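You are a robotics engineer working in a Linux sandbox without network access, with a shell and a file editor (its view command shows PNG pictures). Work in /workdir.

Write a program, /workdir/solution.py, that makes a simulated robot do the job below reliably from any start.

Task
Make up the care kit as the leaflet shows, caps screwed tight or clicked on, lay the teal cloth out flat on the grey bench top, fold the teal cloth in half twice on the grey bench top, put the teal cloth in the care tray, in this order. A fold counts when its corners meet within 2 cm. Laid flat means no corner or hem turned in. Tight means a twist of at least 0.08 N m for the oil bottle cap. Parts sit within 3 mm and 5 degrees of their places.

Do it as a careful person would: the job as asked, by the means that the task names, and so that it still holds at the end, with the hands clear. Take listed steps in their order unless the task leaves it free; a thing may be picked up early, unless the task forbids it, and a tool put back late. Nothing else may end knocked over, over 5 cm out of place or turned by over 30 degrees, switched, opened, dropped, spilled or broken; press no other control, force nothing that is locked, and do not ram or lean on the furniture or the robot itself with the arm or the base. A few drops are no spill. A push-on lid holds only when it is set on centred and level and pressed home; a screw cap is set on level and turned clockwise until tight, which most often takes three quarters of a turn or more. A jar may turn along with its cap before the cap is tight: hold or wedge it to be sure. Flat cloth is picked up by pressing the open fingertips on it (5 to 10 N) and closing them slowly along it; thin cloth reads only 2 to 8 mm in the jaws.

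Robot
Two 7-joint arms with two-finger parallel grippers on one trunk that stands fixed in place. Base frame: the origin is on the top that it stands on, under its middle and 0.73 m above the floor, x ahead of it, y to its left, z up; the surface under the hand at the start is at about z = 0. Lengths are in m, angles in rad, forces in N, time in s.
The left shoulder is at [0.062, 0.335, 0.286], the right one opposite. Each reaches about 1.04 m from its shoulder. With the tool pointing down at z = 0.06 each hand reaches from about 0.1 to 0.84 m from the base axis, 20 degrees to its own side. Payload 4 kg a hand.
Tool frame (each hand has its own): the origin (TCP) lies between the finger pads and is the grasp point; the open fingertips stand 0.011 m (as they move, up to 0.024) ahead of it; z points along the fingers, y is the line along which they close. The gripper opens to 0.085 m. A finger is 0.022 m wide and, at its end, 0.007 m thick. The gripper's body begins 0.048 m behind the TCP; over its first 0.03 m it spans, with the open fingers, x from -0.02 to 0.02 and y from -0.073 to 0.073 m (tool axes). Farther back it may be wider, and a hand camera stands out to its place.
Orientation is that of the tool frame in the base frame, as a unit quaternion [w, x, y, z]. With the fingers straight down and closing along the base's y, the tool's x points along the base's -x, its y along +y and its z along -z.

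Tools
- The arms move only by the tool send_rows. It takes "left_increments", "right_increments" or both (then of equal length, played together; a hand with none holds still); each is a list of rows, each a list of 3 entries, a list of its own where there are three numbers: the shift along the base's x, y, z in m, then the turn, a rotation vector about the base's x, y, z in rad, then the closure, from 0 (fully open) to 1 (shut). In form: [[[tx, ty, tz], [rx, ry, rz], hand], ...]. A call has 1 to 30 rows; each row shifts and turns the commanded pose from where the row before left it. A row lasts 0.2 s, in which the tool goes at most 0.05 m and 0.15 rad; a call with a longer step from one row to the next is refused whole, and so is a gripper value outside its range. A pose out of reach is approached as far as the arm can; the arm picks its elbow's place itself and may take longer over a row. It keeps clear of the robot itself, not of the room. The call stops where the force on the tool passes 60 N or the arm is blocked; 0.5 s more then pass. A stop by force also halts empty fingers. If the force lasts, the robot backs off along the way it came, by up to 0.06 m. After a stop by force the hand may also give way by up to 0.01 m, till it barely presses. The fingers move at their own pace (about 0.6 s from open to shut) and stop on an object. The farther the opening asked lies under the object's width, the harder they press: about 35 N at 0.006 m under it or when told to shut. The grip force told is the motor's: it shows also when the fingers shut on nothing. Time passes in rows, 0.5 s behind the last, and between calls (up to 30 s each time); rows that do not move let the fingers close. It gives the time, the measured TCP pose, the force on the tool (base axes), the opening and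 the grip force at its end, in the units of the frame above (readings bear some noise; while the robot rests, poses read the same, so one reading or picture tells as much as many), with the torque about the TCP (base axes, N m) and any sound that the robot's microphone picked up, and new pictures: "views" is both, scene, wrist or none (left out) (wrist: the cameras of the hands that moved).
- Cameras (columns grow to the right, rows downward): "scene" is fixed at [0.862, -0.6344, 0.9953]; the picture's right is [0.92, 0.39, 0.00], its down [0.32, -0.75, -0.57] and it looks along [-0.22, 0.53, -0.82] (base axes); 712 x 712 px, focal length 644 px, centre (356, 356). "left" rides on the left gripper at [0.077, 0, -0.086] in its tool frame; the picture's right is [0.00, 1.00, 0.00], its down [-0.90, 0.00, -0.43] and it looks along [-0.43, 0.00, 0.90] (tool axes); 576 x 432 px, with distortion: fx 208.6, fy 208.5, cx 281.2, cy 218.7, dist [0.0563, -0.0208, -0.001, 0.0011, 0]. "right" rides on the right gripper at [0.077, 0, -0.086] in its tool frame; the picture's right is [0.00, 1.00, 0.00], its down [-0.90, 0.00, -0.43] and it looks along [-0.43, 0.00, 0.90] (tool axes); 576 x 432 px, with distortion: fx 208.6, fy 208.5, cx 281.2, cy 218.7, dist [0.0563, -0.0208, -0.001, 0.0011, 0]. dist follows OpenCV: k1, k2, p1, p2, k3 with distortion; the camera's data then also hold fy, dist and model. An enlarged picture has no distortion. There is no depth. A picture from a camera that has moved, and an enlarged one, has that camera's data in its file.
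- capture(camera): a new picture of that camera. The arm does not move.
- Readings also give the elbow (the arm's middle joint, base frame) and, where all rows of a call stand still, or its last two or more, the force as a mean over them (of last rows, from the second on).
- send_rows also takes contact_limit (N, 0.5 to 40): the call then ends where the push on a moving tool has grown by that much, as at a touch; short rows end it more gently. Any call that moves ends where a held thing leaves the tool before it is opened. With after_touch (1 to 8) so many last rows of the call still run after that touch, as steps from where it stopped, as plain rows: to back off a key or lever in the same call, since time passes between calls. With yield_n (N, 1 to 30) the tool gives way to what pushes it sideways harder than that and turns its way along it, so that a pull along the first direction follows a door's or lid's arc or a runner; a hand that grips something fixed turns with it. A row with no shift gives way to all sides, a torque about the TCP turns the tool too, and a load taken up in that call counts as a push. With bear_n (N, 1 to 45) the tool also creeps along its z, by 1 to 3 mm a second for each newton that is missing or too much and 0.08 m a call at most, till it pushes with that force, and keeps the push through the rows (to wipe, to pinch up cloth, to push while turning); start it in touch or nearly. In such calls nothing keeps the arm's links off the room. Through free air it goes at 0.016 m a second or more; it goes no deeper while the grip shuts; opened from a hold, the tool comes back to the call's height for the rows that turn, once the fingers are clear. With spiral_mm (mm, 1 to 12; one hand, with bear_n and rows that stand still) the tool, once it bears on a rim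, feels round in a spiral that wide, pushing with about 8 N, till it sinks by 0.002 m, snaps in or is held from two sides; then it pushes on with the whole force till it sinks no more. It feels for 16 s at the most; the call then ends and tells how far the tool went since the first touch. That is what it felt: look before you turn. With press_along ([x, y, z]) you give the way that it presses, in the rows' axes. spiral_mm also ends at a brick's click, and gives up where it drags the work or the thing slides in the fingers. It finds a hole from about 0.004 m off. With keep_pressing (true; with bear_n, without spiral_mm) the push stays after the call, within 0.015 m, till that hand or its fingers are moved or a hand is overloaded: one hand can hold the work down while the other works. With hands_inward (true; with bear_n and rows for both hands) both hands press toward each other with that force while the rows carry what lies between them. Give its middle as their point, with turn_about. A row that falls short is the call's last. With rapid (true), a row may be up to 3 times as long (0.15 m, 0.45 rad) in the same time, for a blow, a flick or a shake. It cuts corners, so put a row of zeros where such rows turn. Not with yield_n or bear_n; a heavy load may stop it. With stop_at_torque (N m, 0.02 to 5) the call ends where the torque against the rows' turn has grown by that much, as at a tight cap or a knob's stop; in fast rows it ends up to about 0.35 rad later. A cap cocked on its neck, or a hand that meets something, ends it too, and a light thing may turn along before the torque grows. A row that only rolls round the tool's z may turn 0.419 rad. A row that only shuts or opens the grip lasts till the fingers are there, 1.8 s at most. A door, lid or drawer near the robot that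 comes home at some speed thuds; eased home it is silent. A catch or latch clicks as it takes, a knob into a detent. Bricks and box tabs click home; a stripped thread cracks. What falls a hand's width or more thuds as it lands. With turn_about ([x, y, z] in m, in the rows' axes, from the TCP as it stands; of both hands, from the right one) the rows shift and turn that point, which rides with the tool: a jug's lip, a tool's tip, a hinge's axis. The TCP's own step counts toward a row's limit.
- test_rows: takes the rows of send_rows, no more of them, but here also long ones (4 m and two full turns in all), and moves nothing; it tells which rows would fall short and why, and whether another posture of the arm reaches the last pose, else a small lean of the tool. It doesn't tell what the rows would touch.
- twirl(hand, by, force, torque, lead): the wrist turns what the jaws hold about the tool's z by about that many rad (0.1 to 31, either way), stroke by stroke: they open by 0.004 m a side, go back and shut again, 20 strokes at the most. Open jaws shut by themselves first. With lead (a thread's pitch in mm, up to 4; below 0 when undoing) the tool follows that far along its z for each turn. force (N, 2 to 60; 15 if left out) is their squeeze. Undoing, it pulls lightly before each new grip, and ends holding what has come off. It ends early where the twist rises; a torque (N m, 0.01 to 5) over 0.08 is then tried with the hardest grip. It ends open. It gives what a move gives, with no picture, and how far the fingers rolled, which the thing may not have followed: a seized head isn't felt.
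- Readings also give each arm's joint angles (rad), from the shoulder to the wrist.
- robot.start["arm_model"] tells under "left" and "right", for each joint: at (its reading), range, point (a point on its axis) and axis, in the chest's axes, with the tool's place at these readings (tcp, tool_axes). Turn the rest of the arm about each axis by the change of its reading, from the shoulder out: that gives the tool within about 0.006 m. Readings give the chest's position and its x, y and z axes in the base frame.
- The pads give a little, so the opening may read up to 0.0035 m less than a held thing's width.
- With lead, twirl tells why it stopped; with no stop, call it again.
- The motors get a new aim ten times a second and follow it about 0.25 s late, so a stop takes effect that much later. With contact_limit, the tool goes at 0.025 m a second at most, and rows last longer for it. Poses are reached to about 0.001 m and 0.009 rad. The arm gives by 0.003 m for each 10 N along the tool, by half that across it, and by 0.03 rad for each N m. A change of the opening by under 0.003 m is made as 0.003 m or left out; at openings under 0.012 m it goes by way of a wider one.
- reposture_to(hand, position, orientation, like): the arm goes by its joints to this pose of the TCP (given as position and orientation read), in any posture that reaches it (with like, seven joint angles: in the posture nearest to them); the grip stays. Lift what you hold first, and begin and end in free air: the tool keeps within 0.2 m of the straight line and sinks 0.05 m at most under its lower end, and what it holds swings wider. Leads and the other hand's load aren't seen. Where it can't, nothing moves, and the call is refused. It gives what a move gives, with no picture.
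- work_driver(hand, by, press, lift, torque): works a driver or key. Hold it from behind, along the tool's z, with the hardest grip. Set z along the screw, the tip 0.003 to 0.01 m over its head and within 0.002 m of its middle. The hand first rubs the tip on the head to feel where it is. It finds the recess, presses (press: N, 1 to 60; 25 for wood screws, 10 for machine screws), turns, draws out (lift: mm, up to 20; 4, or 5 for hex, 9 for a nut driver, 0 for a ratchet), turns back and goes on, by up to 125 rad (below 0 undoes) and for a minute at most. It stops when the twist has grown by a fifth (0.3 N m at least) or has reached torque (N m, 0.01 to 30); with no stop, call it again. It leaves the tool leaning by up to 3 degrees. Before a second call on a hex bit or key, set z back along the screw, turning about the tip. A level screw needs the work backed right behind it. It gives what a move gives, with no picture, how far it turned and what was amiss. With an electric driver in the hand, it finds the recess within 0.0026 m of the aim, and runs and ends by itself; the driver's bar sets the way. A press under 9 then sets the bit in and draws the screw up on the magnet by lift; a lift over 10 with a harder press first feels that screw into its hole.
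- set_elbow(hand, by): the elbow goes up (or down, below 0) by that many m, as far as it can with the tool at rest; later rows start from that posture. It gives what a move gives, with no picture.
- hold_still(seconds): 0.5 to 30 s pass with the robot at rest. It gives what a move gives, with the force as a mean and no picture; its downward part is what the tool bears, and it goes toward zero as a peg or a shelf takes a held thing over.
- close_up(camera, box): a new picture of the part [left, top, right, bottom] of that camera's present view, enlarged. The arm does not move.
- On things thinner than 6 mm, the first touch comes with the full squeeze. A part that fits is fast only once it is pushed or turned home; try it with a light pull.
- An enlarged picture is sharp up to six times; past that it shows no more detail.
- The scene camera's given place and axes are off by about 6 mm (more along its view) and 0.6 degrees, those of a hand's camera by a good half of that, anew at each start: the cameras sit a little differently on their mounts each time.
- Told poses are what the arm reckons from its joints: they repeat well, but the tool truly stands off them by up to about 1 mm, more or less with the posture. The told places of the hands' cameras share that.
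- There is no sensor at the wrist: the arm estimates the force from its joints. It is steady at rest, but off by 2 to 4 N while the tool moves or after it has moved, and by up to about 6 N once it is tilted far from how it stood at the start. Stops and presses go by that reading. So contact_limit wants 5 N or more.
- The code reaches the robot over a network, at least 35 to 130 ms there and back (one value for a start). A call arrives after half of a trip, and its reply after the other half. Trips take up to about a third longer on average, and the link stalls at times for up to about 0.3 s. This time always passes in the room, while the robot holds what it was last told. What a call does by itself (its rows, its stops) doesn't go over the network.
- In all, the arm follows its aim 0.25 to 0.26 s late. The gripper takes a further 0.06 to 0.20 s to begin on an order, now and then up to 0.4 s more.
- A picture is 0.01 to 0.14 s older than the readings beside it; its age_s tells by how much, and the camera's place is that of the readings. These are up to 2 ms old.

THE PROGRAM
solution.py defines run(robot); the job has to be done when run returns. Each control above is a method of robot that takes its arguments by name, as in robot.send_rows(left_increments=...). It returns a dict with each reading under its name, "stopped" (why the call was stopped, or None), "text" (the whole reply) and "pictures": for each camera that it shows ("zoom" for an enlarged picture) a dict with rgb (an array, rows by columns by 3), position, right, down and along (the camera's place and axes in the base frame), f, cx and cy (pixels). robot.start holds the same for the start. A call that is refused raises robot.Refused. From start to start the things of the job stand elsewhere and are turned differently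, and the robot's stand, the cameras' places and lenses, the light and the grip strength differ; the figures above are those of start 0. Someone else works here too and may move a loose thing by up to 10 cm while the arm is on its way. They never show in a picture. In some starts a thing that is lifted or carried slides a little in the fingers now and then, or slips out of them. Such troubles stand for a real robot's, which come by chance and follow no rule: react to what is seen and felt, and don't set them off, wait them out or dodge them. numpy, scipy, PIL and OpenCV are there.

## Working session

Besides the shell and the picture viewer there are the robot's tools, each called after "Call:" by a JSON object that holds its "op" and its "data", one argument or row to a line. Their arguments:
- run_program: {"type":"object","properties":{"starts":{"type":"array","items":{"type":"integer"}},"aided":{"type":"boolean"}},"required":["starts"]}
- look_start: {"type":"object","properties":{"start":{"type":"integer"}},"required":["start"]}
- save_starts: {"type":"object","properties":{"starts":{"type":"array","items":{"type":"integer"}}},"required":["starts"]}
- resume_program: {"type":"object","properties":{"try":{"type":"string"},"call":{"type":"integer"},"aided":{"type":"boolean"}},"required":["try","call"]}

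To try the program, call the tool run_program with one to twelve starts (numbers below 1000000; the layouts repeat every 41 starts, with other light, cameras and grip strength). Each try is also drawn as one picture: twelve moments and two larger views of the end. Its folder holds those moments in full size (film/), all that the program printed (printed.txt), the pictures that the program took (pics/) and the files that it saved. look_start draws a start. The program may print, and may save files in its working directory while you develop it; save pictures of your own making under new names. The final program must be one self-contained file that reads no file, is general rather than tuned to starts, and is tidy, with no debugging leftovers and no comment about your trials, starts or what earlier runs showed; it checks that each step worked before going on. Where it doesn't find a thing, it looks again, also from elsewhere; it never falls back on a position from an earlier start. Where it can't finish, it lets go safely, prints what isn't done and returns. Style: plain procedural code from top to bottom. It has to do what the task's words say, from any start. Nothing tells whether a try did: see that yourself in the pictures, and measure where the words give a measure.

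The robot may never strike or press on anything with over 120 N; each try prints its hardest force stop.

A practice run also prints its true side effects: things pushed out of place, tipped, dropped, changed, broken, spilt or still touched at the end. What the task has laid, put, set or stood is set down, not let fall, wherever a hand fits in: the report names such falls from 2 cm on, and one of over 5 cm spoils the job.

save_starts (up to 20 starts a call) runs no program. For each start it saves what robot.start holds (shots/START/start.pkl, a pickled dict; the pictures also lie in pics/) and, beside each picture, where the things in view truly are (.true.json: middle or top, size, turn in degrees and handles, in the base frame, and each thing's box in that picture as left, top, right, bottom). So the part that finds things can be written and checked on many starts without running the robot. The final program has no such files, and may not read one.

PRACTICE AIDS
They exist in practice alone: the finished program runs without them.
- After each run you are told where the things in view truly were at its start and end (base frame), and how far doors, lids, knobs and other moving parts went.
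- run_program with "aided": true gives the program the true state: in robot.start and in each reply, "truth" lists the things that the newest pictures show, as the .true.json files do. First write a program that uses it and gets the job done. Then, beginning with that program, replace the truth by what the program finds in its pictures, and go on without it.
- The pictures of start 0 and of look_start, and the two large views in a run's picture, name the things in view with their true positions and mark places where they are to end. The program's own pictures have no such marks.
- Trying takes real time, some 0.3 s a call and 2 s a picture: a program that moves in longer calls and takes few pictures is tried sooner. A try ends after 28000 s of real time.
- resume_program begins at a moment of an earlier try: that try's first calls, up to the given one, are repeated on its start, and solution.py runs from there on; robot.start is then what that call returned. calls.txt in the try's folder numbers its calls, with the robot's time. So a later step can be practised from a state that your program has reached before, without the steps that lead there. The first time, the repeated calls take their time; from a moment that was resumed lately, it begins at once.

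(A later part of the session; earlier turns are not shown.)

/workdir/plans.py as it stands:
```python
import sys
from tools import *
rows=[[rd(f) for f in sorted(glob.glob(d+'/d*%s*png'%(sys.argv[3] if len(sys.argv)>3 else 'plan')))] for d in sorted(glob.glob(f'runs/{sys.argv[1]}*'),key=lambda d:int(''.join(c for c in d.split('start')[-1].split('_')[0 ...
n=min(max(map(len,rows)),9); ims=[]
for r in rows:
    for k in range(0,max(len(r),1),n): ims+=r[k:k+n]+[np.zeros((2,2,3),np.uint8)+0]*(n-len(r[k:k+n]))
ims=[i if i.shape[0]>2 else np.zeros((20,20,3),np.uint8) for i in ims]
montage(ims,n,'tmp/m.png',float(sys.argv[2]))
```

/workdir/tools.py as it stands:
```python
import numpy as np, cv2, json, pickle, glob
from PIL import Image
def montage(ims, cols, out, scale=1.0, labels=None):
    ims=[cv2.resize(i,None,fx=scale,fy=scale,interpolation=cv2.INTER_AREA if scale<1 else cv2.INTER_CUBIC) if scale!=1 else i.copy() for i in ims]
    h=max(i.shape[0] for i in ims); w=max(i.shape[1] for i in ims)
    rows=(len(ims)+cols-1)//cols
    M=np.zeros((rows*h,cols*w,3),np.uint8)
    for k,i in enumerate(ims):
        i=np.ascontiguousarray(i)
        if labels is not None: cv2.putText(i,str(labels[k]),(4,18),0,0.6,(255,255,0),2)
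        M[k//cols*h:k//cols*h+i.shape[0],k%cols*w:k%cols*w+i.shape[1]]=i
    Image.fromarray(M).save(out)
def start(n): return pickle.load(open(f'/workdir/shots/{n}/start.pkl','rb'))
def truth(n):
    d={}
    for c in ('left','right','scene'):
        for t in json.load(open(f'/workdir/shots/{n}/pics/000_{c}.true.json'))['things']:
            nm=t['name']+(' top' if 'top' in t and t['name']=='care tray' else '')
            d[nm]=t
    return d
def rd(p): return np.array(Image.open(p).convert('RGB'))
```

View /workdir/tmp/m.png

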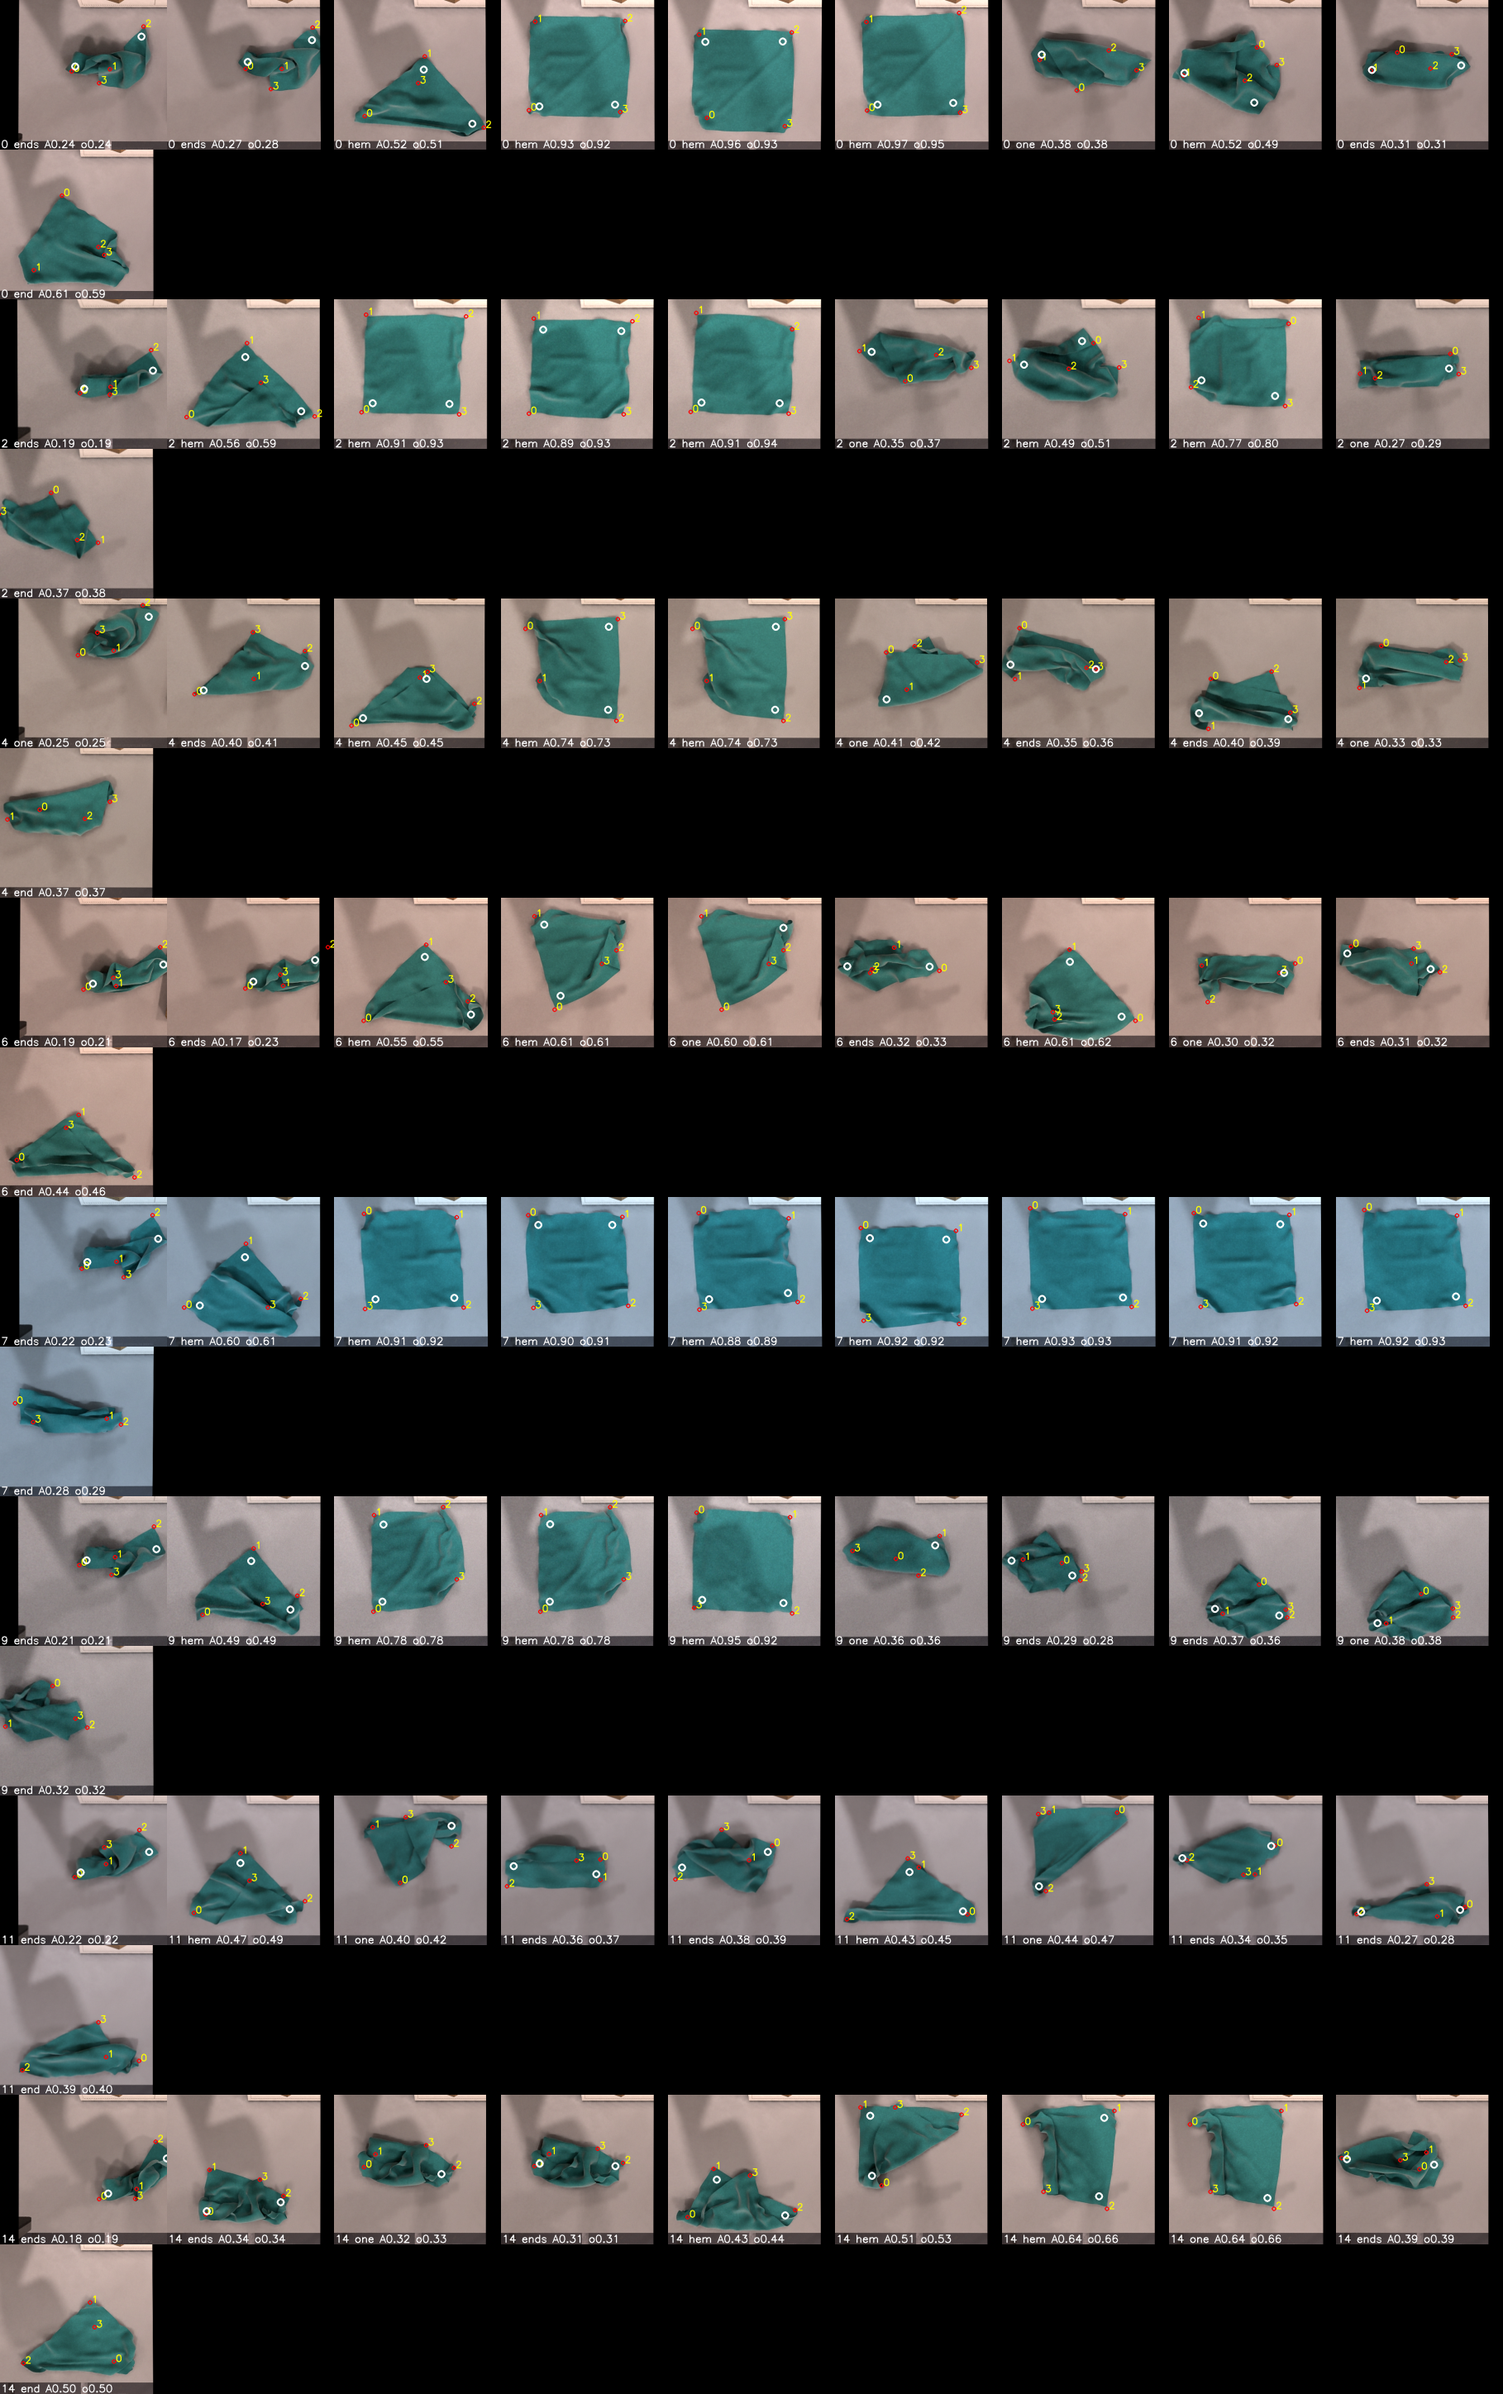

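```bash
cd /workdir; grep -h "TRUTH\|GAPS\|OFF" runs/010_start9/log.txt runs/012_start9/log.txt | cut -c1-260; ls runs/010_start9 runs/012_start9 | tr '\n' ' '; python3 - <<'E'
from tools import *
fs=sorted(glob.glob('runs/010_start9/v*.png'))[-7:]+sorted(glob.glob('runs/012_start9/v*.png'))[-8:]
ims=[cv2.resize(rd(f),(500,int(500*rd(f).shape[0]/rd(f).shape[1])))[:400] for f in fs]
montage(ims,4,'tmp/m.png',0.9,[f[5:8]+f[-7:-4] for f in fs])
E
```

```text
TRUTH ((0.449 0.04 0.001) (0.454 -0.252 0.001) (0.662 -0.26 0.001) (0.702 0.023 0.001)) 0.85 0.019
TRUTH ((0.405 0.036 0.001) (0.402 -0.244 0.001) (0.592 -0.258 0.001) (0.646 0.025 0.004)) 0.89 0.017
GAPS (0.0019 0.0019)
  mv t=148.1 w=140 (l 8 [0.4159, 0.0167, 0.0447] e [14.9, -0.4, -105.6] gap 0.02 F [1.2, 0.3, -0.5] q7 -2.421 OFF) (r 8 [0.4243, -0.2371, 0.033] e [24.1, 0.0, -114.3] gap 0.02 F [-1.3, 3.9, 1.1] q7 -0.949 OFF)
  mv t=153.8 w=151 (l 22 [0.4923, 0.2746, 0.3133] e [-7.7, -25.4, -26.7] gap 0.0851 F [0.5, 0.5, -0.8] q7 -1.887 OFF) (r 22 [0.5124, -0.1219, 0.3247] e [-12.6, -14.9, -39.3] gap 0.0851 F [-0.3, 0.9, 0.0] q7 3.065 OFF)
TRUTH ((0.589 0.032 0.007) (0.569 -0.261 0.001) (0.573 -0.251 0.002) (0.559 0.042 0.004)) 0.52 0.015
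GAPS (0.0104)
  mv t=172.8 w=239 (l 12 [0.4977, 0.2958, 0.3348] e [-2.3, -4.2, -5.2] gap 0.0851 F [-0.3, 1.0, 0.5] q7 -1.817 ) (r 12 [0.5187, -0.1374, 0.3125] e [-6.3, -30.4, -51.5] gap 0.0851 F [1.4, 0.7, 1.7] q7 3.06 OFF)
TRUTH ((0.512 0.024 0.005) (0.453 -0.16 0.001) (0.57 -0.087 0.001) (0.538 -0.06 0.02)) 0.28 0.039
TRUTH ((0.449 0.04 0.001) (0.454 -0.252 0.001) (0.662 -0.26 0.001) (0.702 0.023 0.001)) 0.85 0.019
GAPS (0.0013 0.0019)
  mv t=133.9 w=85 (l 1 [0.5488, 0.0326, 0.3451] e [-0.4, -22.7, -0.1] gap 0.0 F [0.4, 0.1, 0.9] q7 -1.288 OFF) (r 1 [0.5487, -0.2525, 0.3477] e [-0.6, 22.2, -0.7] gap 0.0019 F [-0.1, 1.9, 1.4] q7 -0.66 OFF) stopped in row 1 (left hand): the held thing left the
TRUTH ((0.588 -0.257 0.008) (0.393 -0.257 0.001) (0.572 -0.27 0.001) (0.629 -0.256 0.001)) 0.52 0.035
GAPS (0.0088 0.0024)
  mv t=162.5 w=229 (l 10 [0.5447, -0.0559, 0.3452] e [-3.1, 5.3, -4.6] gap 0.0019 F [-4.4, 6.7, 4.2] q7 0.056 ) (r 10 [0.5529, -0.1678, 0.3464] e [2.9, -10.7, -3.6] gap 0.0024 F [7.0, -4.4, -1.6] q7 0.628 OFF)
TRUTH ((0.55 -0.101 0.012) (0.518 -0.034 0.003) (0.541 -0.204 0.001) (0.545 -0.151 0.003)) 0.26 0.043
GAPS (0.0067 0.0029)
  mv t=185.3 w=322 (l 2 [0.5479, -0.0062, 0.3459] e [0.1, -62.1, -0.5] gap 0.0032 F [0.2, -2.0, 0.2] q7 0.138 OFF) (r 2 [0.5491, -0.2121, 0.3471] e [0.6, 62.4, -0.4] gap 0.0029 F [1.3, 5.0, 2.2] q7 0.705 OFF) stopped in row 1 (left hand): the force on the tool
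TRUTH ((0.658 -0.037 0.001) (0.59 0.002 0.001) (0.7 -0.193 0.011) (0.614 -0.115 0.001)) 0.27 0.045
GAPS (0.0019 0.0077)
  mv t=212.2 w=446 (l 2 [0.5455, 0.0268, 0.344] e [-1.4, -29.3, 0.7] gap 0.0019 F [-0.2, -3.0, 1.5] q7 -1.288 OFF) (r 2 [0.5487, -0.2454, 0.3458] e [0.3, 29.0, -0.7] gap 0.0077 F [-0.3, 5.3, 2.0] q7 -0.679 OFF) stopped in row 2 (right hand): the force on the t
TRUTH ((0.642 -0.027 0.001) (0.375 0.044 0.001) (0.476 -0.21 0.007) (0.569 -0.289 0.001)) 0.73 0.02
GAPS (0.0019 0.0019)
TRUTH ((0.402 -0.04 0.004) (0.398 -0.019 0.001) (0.493 -0.265 0.004) (0.632 -0.207 0.001)) 0.56 0.02
GAPS (0.0016 0.0024)
TRUTH ((0.432 -0.018 0.003) (0.454 -0.129 0.001) (0.476 -0.208 0.008) (0.524 -0.034 0.002)) 0.35 0.029
runs/010_start9: calls.txt d001_plan.png d002_plan.png d004_plan.png d006_plan.png film film.png log.txt pics printed.txt solution.py v001.pkl v001.png v002.pkl v002.png v003.pkl v003.png v004.pkl v004.png v005.pkl v005.png v006.pkl v006.png  runs/012_start9: calls.txt d001_plan.png d003_plan.png d004_plan.png d006_plan.png d008_plan.png d011_plan.png d014_plan.png film film.png log.txt pics printed.txt solution.py v001.pkl v001.png v002.pkl v002.png v003.pkl v003.png v004.pkl v004.png v005.pkl v005.png v006.pkl v006.png v007.pkl v007.png v008.pkl v008.png v009.pkl v009.png v010.pkl v010.png v011.pkl v011.png v012.pkl v012.png v013.pkl v013.png v014.pkl v014.png 
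```

View /workdir/tmp/m.png

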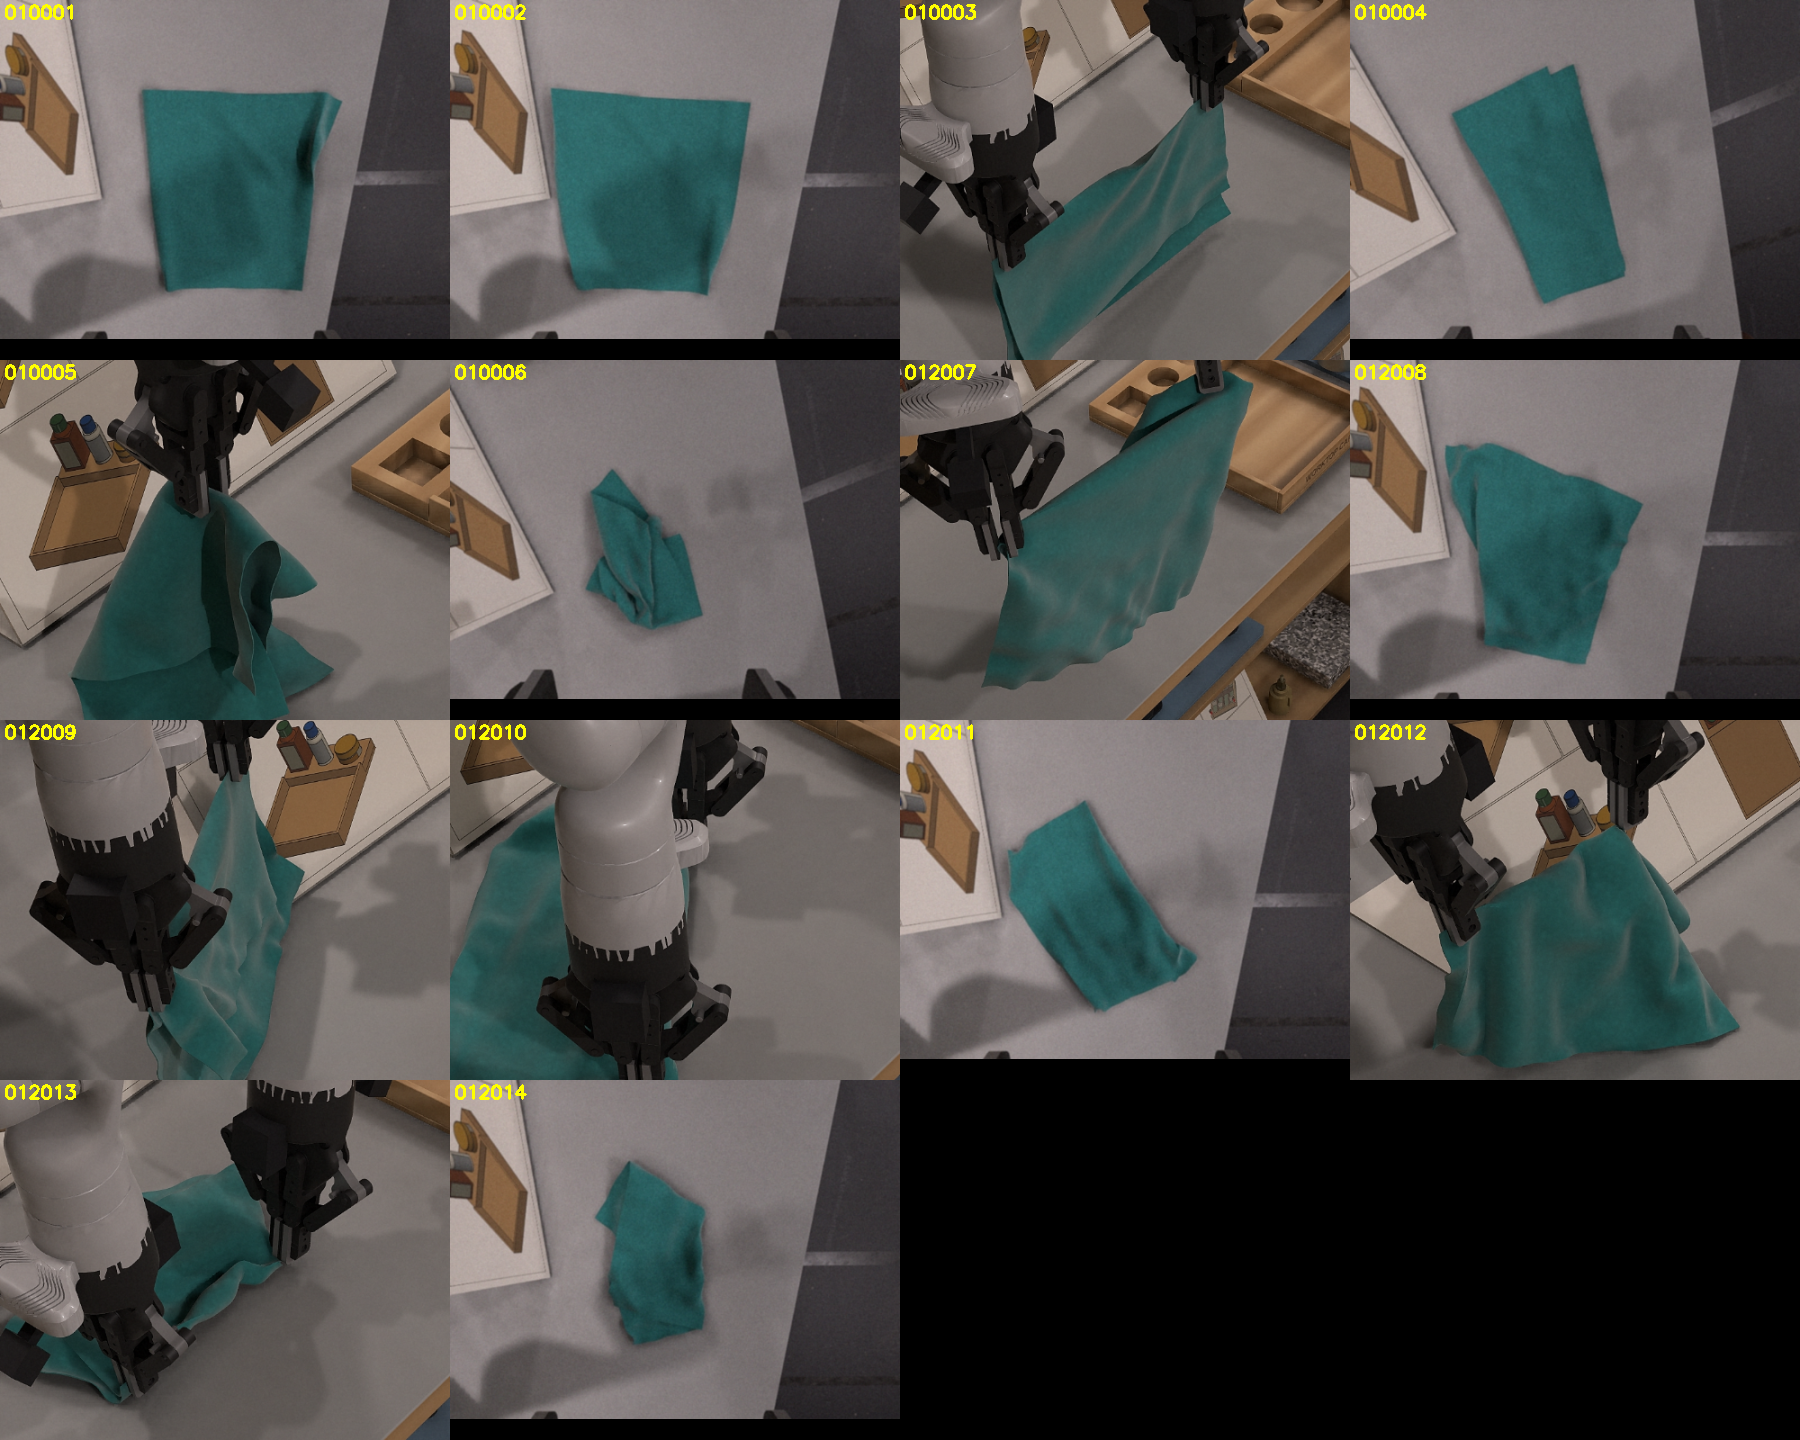

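```bash
cd /workdir; python3 plans.py 008 0.4; cp tmp/m.png tmp/m1.png; python3 - <<'E'
from tools import *
fs=sorted(glob.glob('runs/012_start9/v*.png'))[:6]+sorted(glob.glob('runs/013_start7/v*.png'))[:6]
ims=[cv2.resize(rd(f),(600,int(600*rd(f).shape[0]/rd(f).shape[1])))[-450:] for f in fs]
montage(ims,4,'tmp/m.png',0.75,[f[5:8]+f[-7:-4] for f in fs])
E
grep -v "snap" runs/013_start7/log.txt | head -24 | cut -c1-330
```

```text
  mv t=1.6 w=3 (l 5 [0.5004, 0.3492, 0.3611] e [0.4, -0.8, 1.1] gap 0.0853 F [0.8, 0.4, 0.1] q7 -2.929 ) (r 5 [0.45, -0.0497, 0.3399] e [0.0, 0.3, -0.1] gap 0.0853 F [1.1, -0.4, 0.9] q7 2.538 )
  mv t=6.5 w=11 (l 22 [0.5004, 0.2989, 0.3406] e [0.4, -1.1, 0.6] gap 0.0853 F [0.4, -0.1, -0.1] q7 -0.059 ) (r 22 [0.5093, -0.0166, 0.3636] e [-0.7, 0.4, -0.4] gap 0.0853 F [0.3, 0.0, 0.4] q7 1.079 )
FLAT 0.2186 [0.0833, 0.2206, 0.0502, 0.2596] [0.24, 0.2545] 0.0639
TRUTH 7 ends A0.22 ((0.541 -0.095 0.001) (0.521 0.005 0.002) (0.387 0.109 0.001) (0.567 0.026 0.01)) 0.23 0.052
  mv t=9.5 w=25 (l 10 [0.4553, 0.1249, 0.0242] e [0.2, -0.6, -0.2] gap 0.0465 F [0.4, 0.2, 0.2] q7 -0.346 ) (r 10 [0.5225, -0.0788, 0.0255] e [-0.0, -0.4, 1.1] gap 0.0465 F [-0.2, 0.5, 5.2] q7 0.48 )
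  mv t=17.6 w=87 (l 9 [0.4567, 0.123, 0.0256] e [1.6, -2.5, 1.2] gap 0.0031 F [0.5, -0.8, 7.4] q7 -0.339 ) (r 9 [0.523, -0.0777, 0.0277] e [0.5, 0.7, 3.3] gap 0.0019 F [0.0, 0.2, 6.5] q7 0.482 )
GAPS (0.0031 0.0019)
  mv t=20.9 w=121 (l 10 [0.544, -0.0056, 0.3301] e [-1.0, 2.0, -3.9] gap 0.0031 F [1.2, -0.9, 0.8] q7 -0.12 ) (r 10 [0.5436, -0.2125, 0.3294] e [-1.4, -0.1, -4.6] gap 0.0019 F [0.2, -0.8, 0.8] q7 0.264 )
  mv t=23.1 w=147 (l 2 [0.5425, 0.0217, 0.3307] e [-1.5, -59.0, 0.6] gap 0.0031 F [0.4, -3.8, 0.8] q7 -0.084 OFF) (r 2 [0.5442, -0.2394, 0.3307] e [0.6, 59.4, 1.3] gap 0.0019 F [0.7, 2.9, 0.9] q7 0.316 OFF) stopped in row 1 (left hand): the force on the tool changed by as much as was asked; the commanded pose now lies on the row
SPAN 0.2493 1.0 [0.4, -3.8, 0.8] [0.7, 2.9, 0.9]
  mv t=26.1 w=174 (l 12 [0.3781, 0.0157, 0.3133] e [1.1, 1.0, -0.7] gap 0.0028 F [1.0, -1.4, 0.2] q7 -0.314 ) (r 12 [0.3771, -0.2363, 0.313] e [0.1, -1.6, -1.0] gap 0.0019 F [0.8, 1.7, 0.3] q7 0.016 )
  mv t=29.3 w=192 (l 13 [0.6735, 0.0156, 0.0279] e [1.5, 0.9, -0.1] gap 0.0028 F [-1.5, -1.5, 2.7] q7 0.01 ) (r 13 [0.6723, -0.2362, 0.0281] e [0.3, -1.5, 0.1] gap 0.0019 F [-0.4, 2.2, 1.7] q7 0.415 )
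  mv t=31.1 w=204 (l 6 [0.6878, 0.0393, 0.0241] e [1.0, 1.4, -3.8] gap 0.0468 F [-0.3, -1.3, 0.8] q7 0.047 ) (r 6 [0.6781, -0.2634, 0.0229] e [-0.4, -2.0, -5.2] gap 0.0465 F [-0.3, 0.4, 1.4] q7 0.45 )
  mv t=32.3 w=209 (l 3 [0.687, 0.0395, 0.1341] e [-0.8, 0.2, 0.0] gap 0.0465 F [0.1, -0.5, 0.2] q7 0.058 ) (r 3 [0.6781, -0.263, 0.1332] e [0.0, 0.4, 0.3] gap 0.0465 F [0.0, 0.1, 0.6] q7 0.393 )
  mv t=35.6 w=214 (l 10 [0.5001, 0.2992, 0.3396] e [0.1, -0.8, -0.4] gap 0.0853 F [0.1, -0.3, 0.5] q7 -0.079 ) (r 10 [0.5251, -0.1282, 0.3639] e [0.1, -1.2, -0.1] gap 0.0853 F [0.9, -0.6, 1.1] q7 1.267 )
FLAT 0.6005 [0.2269, 0.2467, 0.2971, 0.1141] [0.3294, 0.2899] 0.0417
TRUTH 7 hem A0.60 ((0.653 -0.28 0.001) (0.47 -0.103 0.001) (0.628 0.055 0.01) (0.653 -0.04 0.001)) 0.61 0.031
  mv t=39.8 w=226 (l 13 [0.5084, -0.1058, 0.0237] e [0.0, 0.2, -0.7] gap 0.0465 F [0.7, 0.1, 0.5] q7 -1.915 ) (r 13 [0.6477, -0.2366, 0.0255] e [0.2, -1.0, 1.1] gap 0.0465 F [0.2, -0.3, 1.5] q7 0.367 )
  mv t=50.1 w=281 (l 9 [0.5087, -0.1077, 0.0252] e [0.3, -1.7, 0.8] gap 0.0019 F [-1.1, 0.2, 7.6] q7 -1.916 ) (r 9 [0.6501, -0.2368, 0.0252] e [2.6, -1.2, 0.8] gap 0.0019 F [0.3, -0.5, 6.9] q7 0.36 )
GAPS (0.0019 0.0019)
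  mv t=53.4 w=308 (l 10 [0.5444, -0.0184, 0.3293] e [-0.6, 1.5, -4.7] gap 0.0019 F [0.1, -0.2, -0.1] q7 -1.133 ) (r 10 [0.5428, -0.1994, 0.3287] e [-2.2, 0.7, -5.3] gap 0.0019 F [0.6, 1.3, 0.8] q7 -0.588 )
  mv t=55.0 w=315 (l 3 [0.5436, -0.005, 0.3294] e [-0.8, -86.2, 0.1] gap 0.0019 F [0.1, -3.7, 0.4] q7 -1.107 OFF) (r 3 [0.5425, -0.2123, 0.3285] e [-0.3, 86.7, -0.2] gap 0.0019 F [0.3, 2.7, 0.8] q7 -0.559 OFF) stopped in row 1 (left hand): the force on the tool changed by as much as was asked; the commanded pose now lies on the 
SPAN 0.1949 -1.0 [0.1, -3.7, 0.4] [0.3, 2.7, 0.8]
  mv t=58.5 w=338 (l 11 [0.706, -0.007, 0.3136] e [1.0, 1.4, -0.5] gap 0.0019 F [-1.1, 2.3, -0.1] q7 -0.991 ) (r 11 [0.7092, -0.2088, 0.3151] e [0.3, -0.6, 0.2] gap 0.0019 F [-0.6, 1.1, 0.3] q7 -0.611 )
```

View /workdir/tmp/m.png

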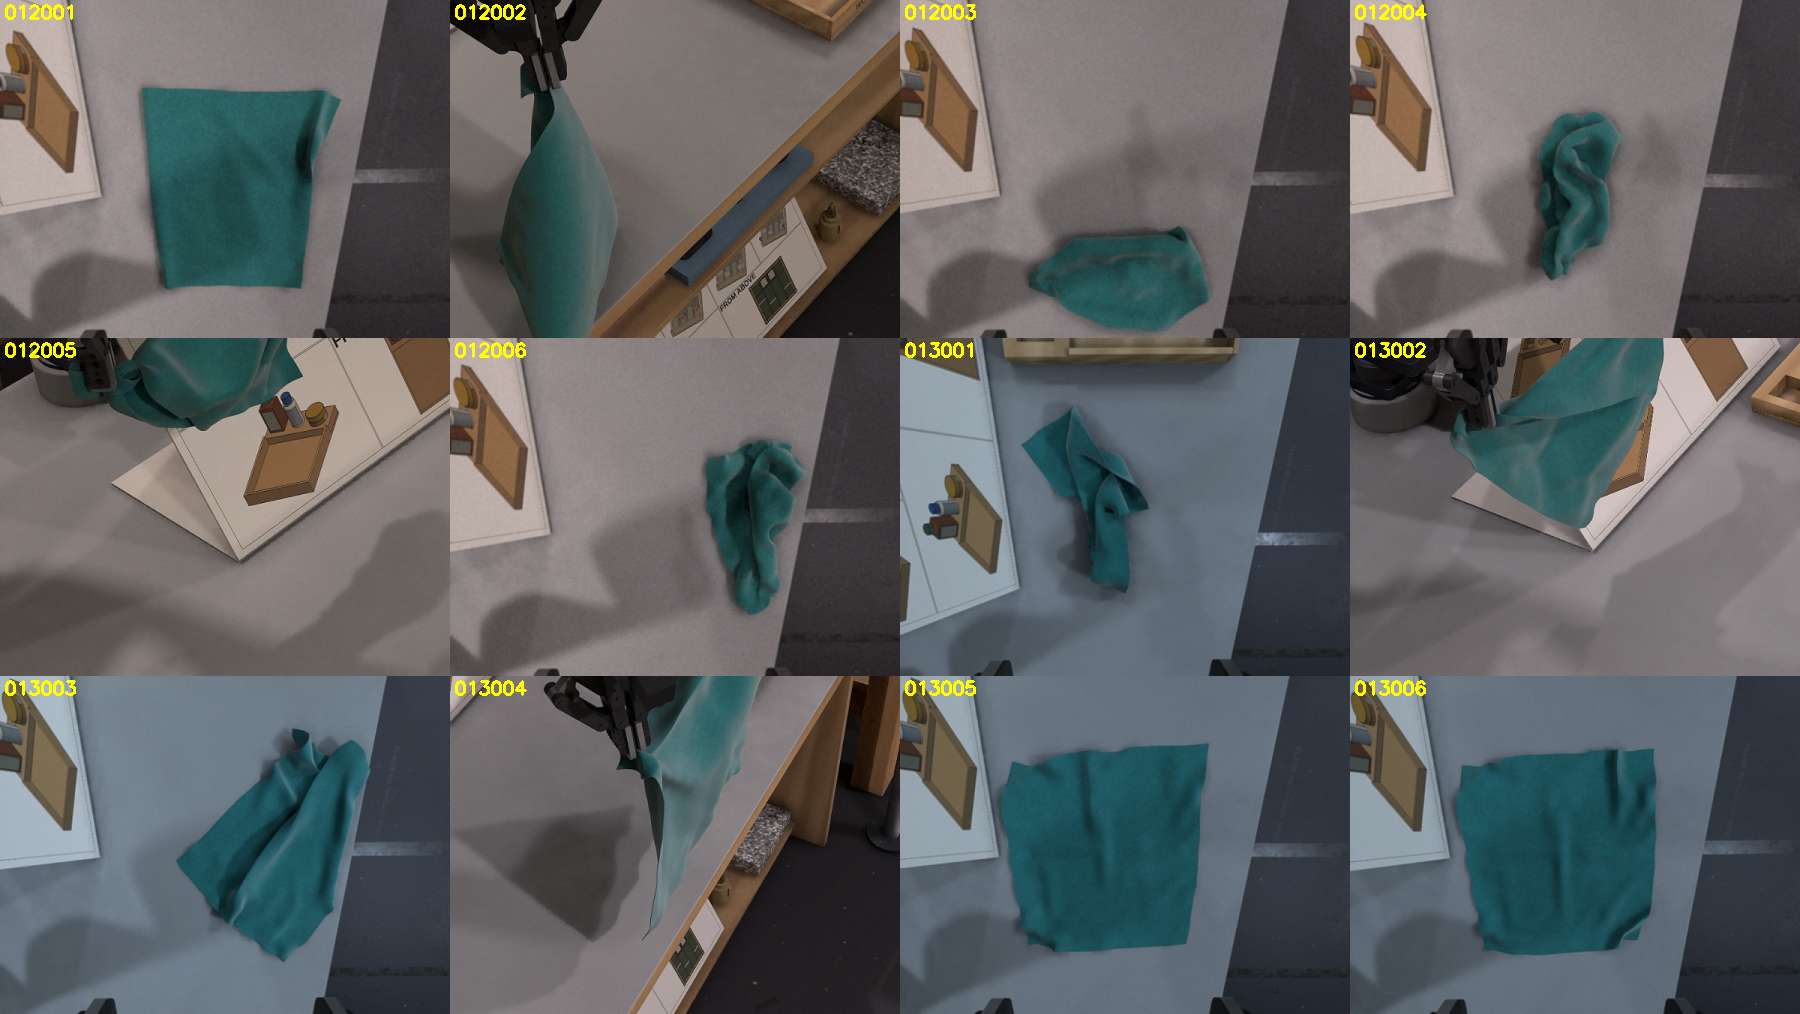

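View /workdir/tmp/m1.png

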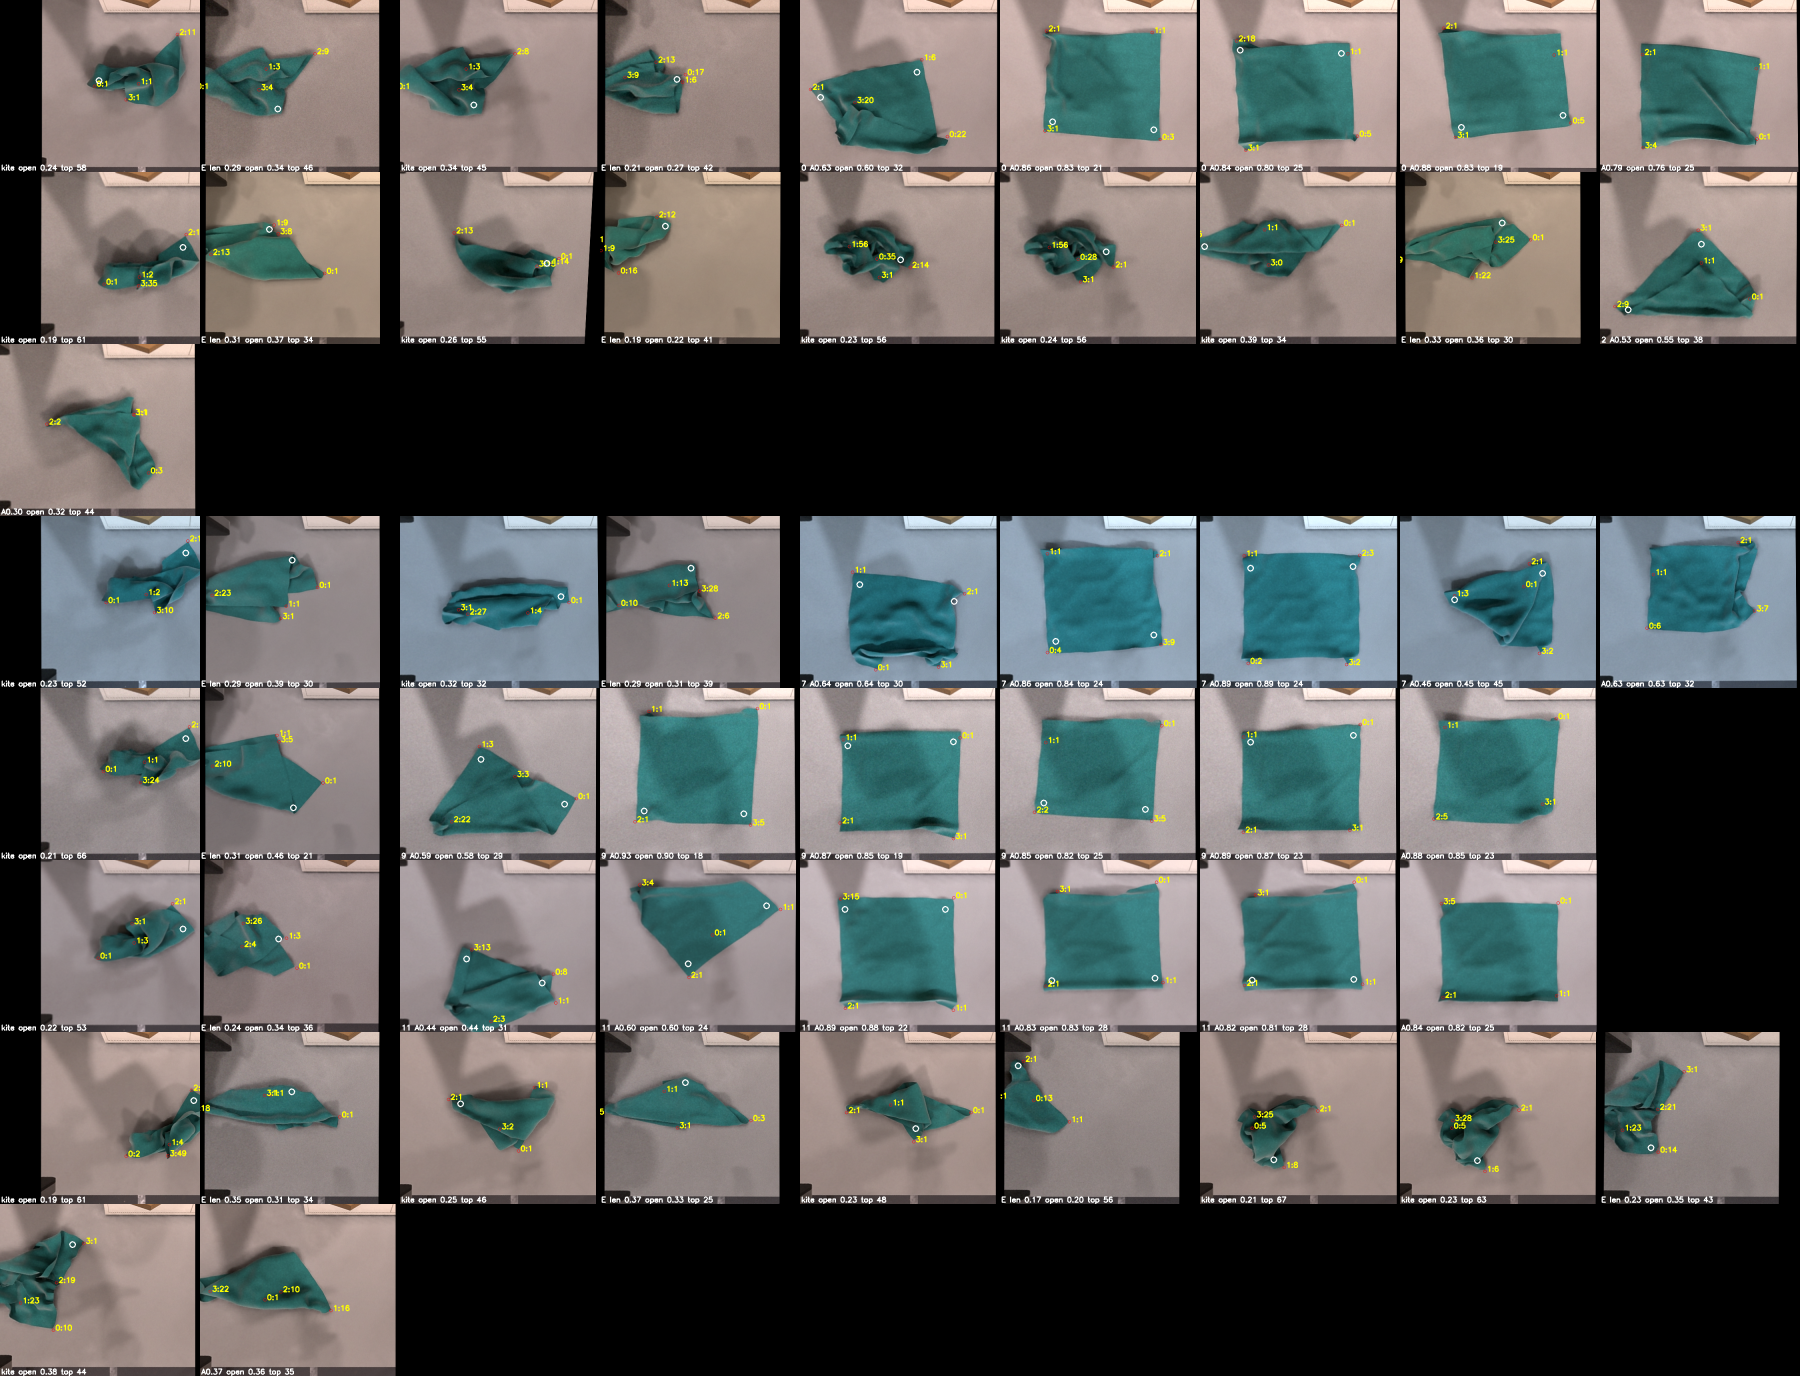

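```bash
cd /workdir; grep -v "snap" runs/012_start9/log.txt | head -22 | cut -c1-360; python3 - <<'E'
from tools import *
def crop(f,x0,y0,x1,y1,s):
    i=rd(f); h,w=i.shape[:2]; c=i[int(y0*h):int(y1*h),int(x0*w):int(x1*w)]
    c=np.clip(c*1.5,0,255).astype(np.uint8)
    return cv2.resize(c,(s,int(s*c.shape[0]/c.shape[1])),interpolation=cv2.INTER_CUBIC)
ims=[crop('runs/012_start9/v002.png',0,.3,.6,1,600),crop('runs/012_start9/v003.png',.25,.55,.75,1,600),crop('runs/012_start9/v007.png',0,.3,.9,1,600),
crop('runs/013_start7/v002.png',0,0,.8,.7,600),crop('runs/013_start7/v003.png',.35,.1,.9,.9,600),crop('runs/013_start7/v005.png',.15,.15,.75,.9,600)]
montage(ims,3,'tmp/m.png',1)
E
```

```text
  mv t=120.6 w=9 (l 1 [0.5003, 0.2995, 0.3402] e [0.3, -0.5, 0.2] gap 0.0848 F [0.1, 1.4, 0.6] q7 -1.538 ) (r 1 [0.5254, -0.1072, 0.3646] e [0.4, -0.2, 0.6] gap 0.0851 F [0.8, 1.5, 1.3] q7 1.196 )
FLAT? 0.8679 (0.2645 0.285 0.2392 0.299) (0.3825 0.3881)
TRUTH ((0.449 0.04 0.001) (0.454 -0.252 0.001) (0.662 -0.26 0.001) (0.702 0.023 0.001)) 0.85 0.019
  mv t=125.8 w=22 (l 18 [0.4572, 0.0177, 0.0268] e [-0.3, -1.1, 0.6] gap 0.04 F [0.1, 0.4, 0.3] q7 -1.408 ) (r 18 [0.4645, -0.2376, 0.0276] e [0.2, -1.5, 1.4] gap 0.0397 F [0.8, 2.4, 2.7] q7 -0.356 )
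  mv t=129.4 w=50 (l 9 [0.4585, 0.0169, 0.0264] e [1.0, -1.9, 0.2] gap 0.0013 F [-1.3, 1.0, 8.1] q7 -1.408 ) (r 9 [0.4648, -0.237, 0.0259] e [0.5, -0.9, -0.3] gap 0.0019 F [-0.1, 2.9, 5.0] q7 -0.358 )
GAPS (0.0013 0.0019)
  mv t=132.8 w=75 (l 10 [0.5492, 0.0177, 0.3452] e [-0.8, 0.7, -4.8] gap 0.0008 F [-0.2, -0.7, 0.3] q7 -1.311 ) (r 10 [0.5493, -0.2371, 0.3484] e [-0.7, -0.1, -1.6] gap 0.0019 F [0.8, 2.7, 2.4] q7 -0.682 )
  mv t=133.9 w=85 (l 1 [0.5488, 0.0326, 0.3451] e [-0.4, -22.7, -0.1] gap 0.0 F [0.4, 0.1, 0.9] q7 -1.288 OFF) (r 1 [0.5487, -0.2525, 0.3477] e [-0.6, 22.2, -0.7] gap 0.0019 F [-0.1, 1.9, 1.4] q7 -0.66 OFF) stopped in row 1 (left hand): the held thing left the tool; the commanded pose is now the measured one
STRETCH 0.2852 [0.4, 0.1, 0.9] [-0.1, 1.9, 1.4]
  mv t=136.9 w=100 (l 12 [0.7092, 0.0297, 0.3139] e [0.4, 0.2, 0.1] gap 0.0 F [0.9, 1.0, 0.8] q7 -1.182 ) (r 12 [0.7119, -0.2467, 0.3148] e [0.3, 0.3, 0.1] gap 0.0019 F [1.1, 1.2, 1.2] q7 -0.689 )
  mv t=140.4 w=121 (l 13 [0.4157, 0.0268, 0.0264] e [0.7, 0.2, -0.6] gap 0.0 F [0.6, 0.4, 1.4] q7 -1.393 ) (r 13 [0.4153, -0.2467, 0.0276] e [0.3, -0.1, 0.6] gap 0.0019 F [0.1, 3.4, 3.6] q7 -0.297 )
  mv t=142.2 w=133 (l 6 [0.3998, 0.0435, 0.0228] e [1.1, -0.3, -3.6] gap 0.0403 F [2.7, -0.7, 3.1] q7 -1.381 ) (r 6 [0.3985, -0.2638, 0.0275] e [0.2, -0.1, -0.1] gap 0.0403 F [1.3, 2.3, 2.5] q7 -0.241 )
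  mv t=143.4 w=137 (l 3 [0.3991, 0.0442, 0.1224] e [-0.7, 0.7, -0.4] gap 0.0403 F [0.9, 0.9, 0.2] q7 -1.403 ) (r 3 [0.3985, -0.2639, 0.1272] e [0.0, -0.1, -0.3] gap 0.0403 F [0.1, 2.2, 0.7] q7 -0.501 )
  mv t=147.4 w=144 (l 17 [0.4995, 0.3009, 0.3398] e [-0.5, 0.9, -0.2] gap 0.0848 F [-0.2, -0.7, -1.7] q7 -0.775 ) (r 17 [0.5244, -0.1077, 0.3632] e [-0.6, -0.7, -0.8] gap 0.0851 F [0.8, 1.2, 0.1] q7 1.218 )
FLAT? 0.5383 (0.2651 0.1494 0.3198 0.0297) (0.2795 0.3191)
TRUTH ((0.588 -0.257 0.008) (0.393 -0.257 0.001) (0.572 -0.27 0.001) (0.629 -0.256 0.001)) 0.52 0.035
  mv t=151.9 w=157 (l 14 [0.6229, -0.1741, 0.027] e [-1.0, 1.6, -1.3] gap 0.04 F [1.1, 0.8, 1.2] q7 -0.473 ) (r 14 [0.6721, -0.2739, 0.0264] e [-0.3, 0.4, 0.2] gap 0.0397 F [1.4, 1.8, 0.8] q7 1.307 )
  mv t=159.9 w=210 (l 9 [0.628, -0.1803, 0.0284] e [4.1, -4.6, 0.1] gap 0.0088 F [2.3, -3.3, 8.5] q7 -0.471 ) (r 9 [0.6711, -0.269, 0.0257] e [-1.3, 5.3, -0.5] gap 0.0024 F [-3.8, 5.9, 7.7] q7 1.304 )
GAPS (0.0088 0.0024)
  mv t=162.5 w=229 (l 10 [0.5447, -0.0559, 0.3452] e [-3.1, 5.3, -4.6] gap 0.0019 F [-4.4, 6.7, 4.2] q7 0.056 ) (r 10 [0.5529, -0.1678, 0.3464] e [2.9, -10.7, -3.6] gap 0.0024 F [7.0, -4.4, -1.6] q7 0.628 OFF)
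  mv t=164.5 w=239 (l 7 [0.5446, -0.055, 0.0392] e [-0.1, 0.9, -0.8] gap 0.0019 F [-6.9, 7.3, 8.0] q7 -0.009 ) (r 7 [0.5538, -0.1671, 0.0407] e [0.9, 0.7, 0.7] gap 0.0024 F [7.4, -4.2, -2.0] q7 0.757 )
  mv t=166.9 w=248 (l 6 [0.5448, -0.0525, 0.1378] e [0.2, 2.5, -2.2] gap 0.0499 F [-5.5, 8.1, 4.0] q7 0.014 ) (r 6 [0.5542, -0.1675, 0.1398] e [0.4, -0.4, -0.2] gap 0.0499 F [6.9, -6.3, -2.3] q7 0.696 )
```

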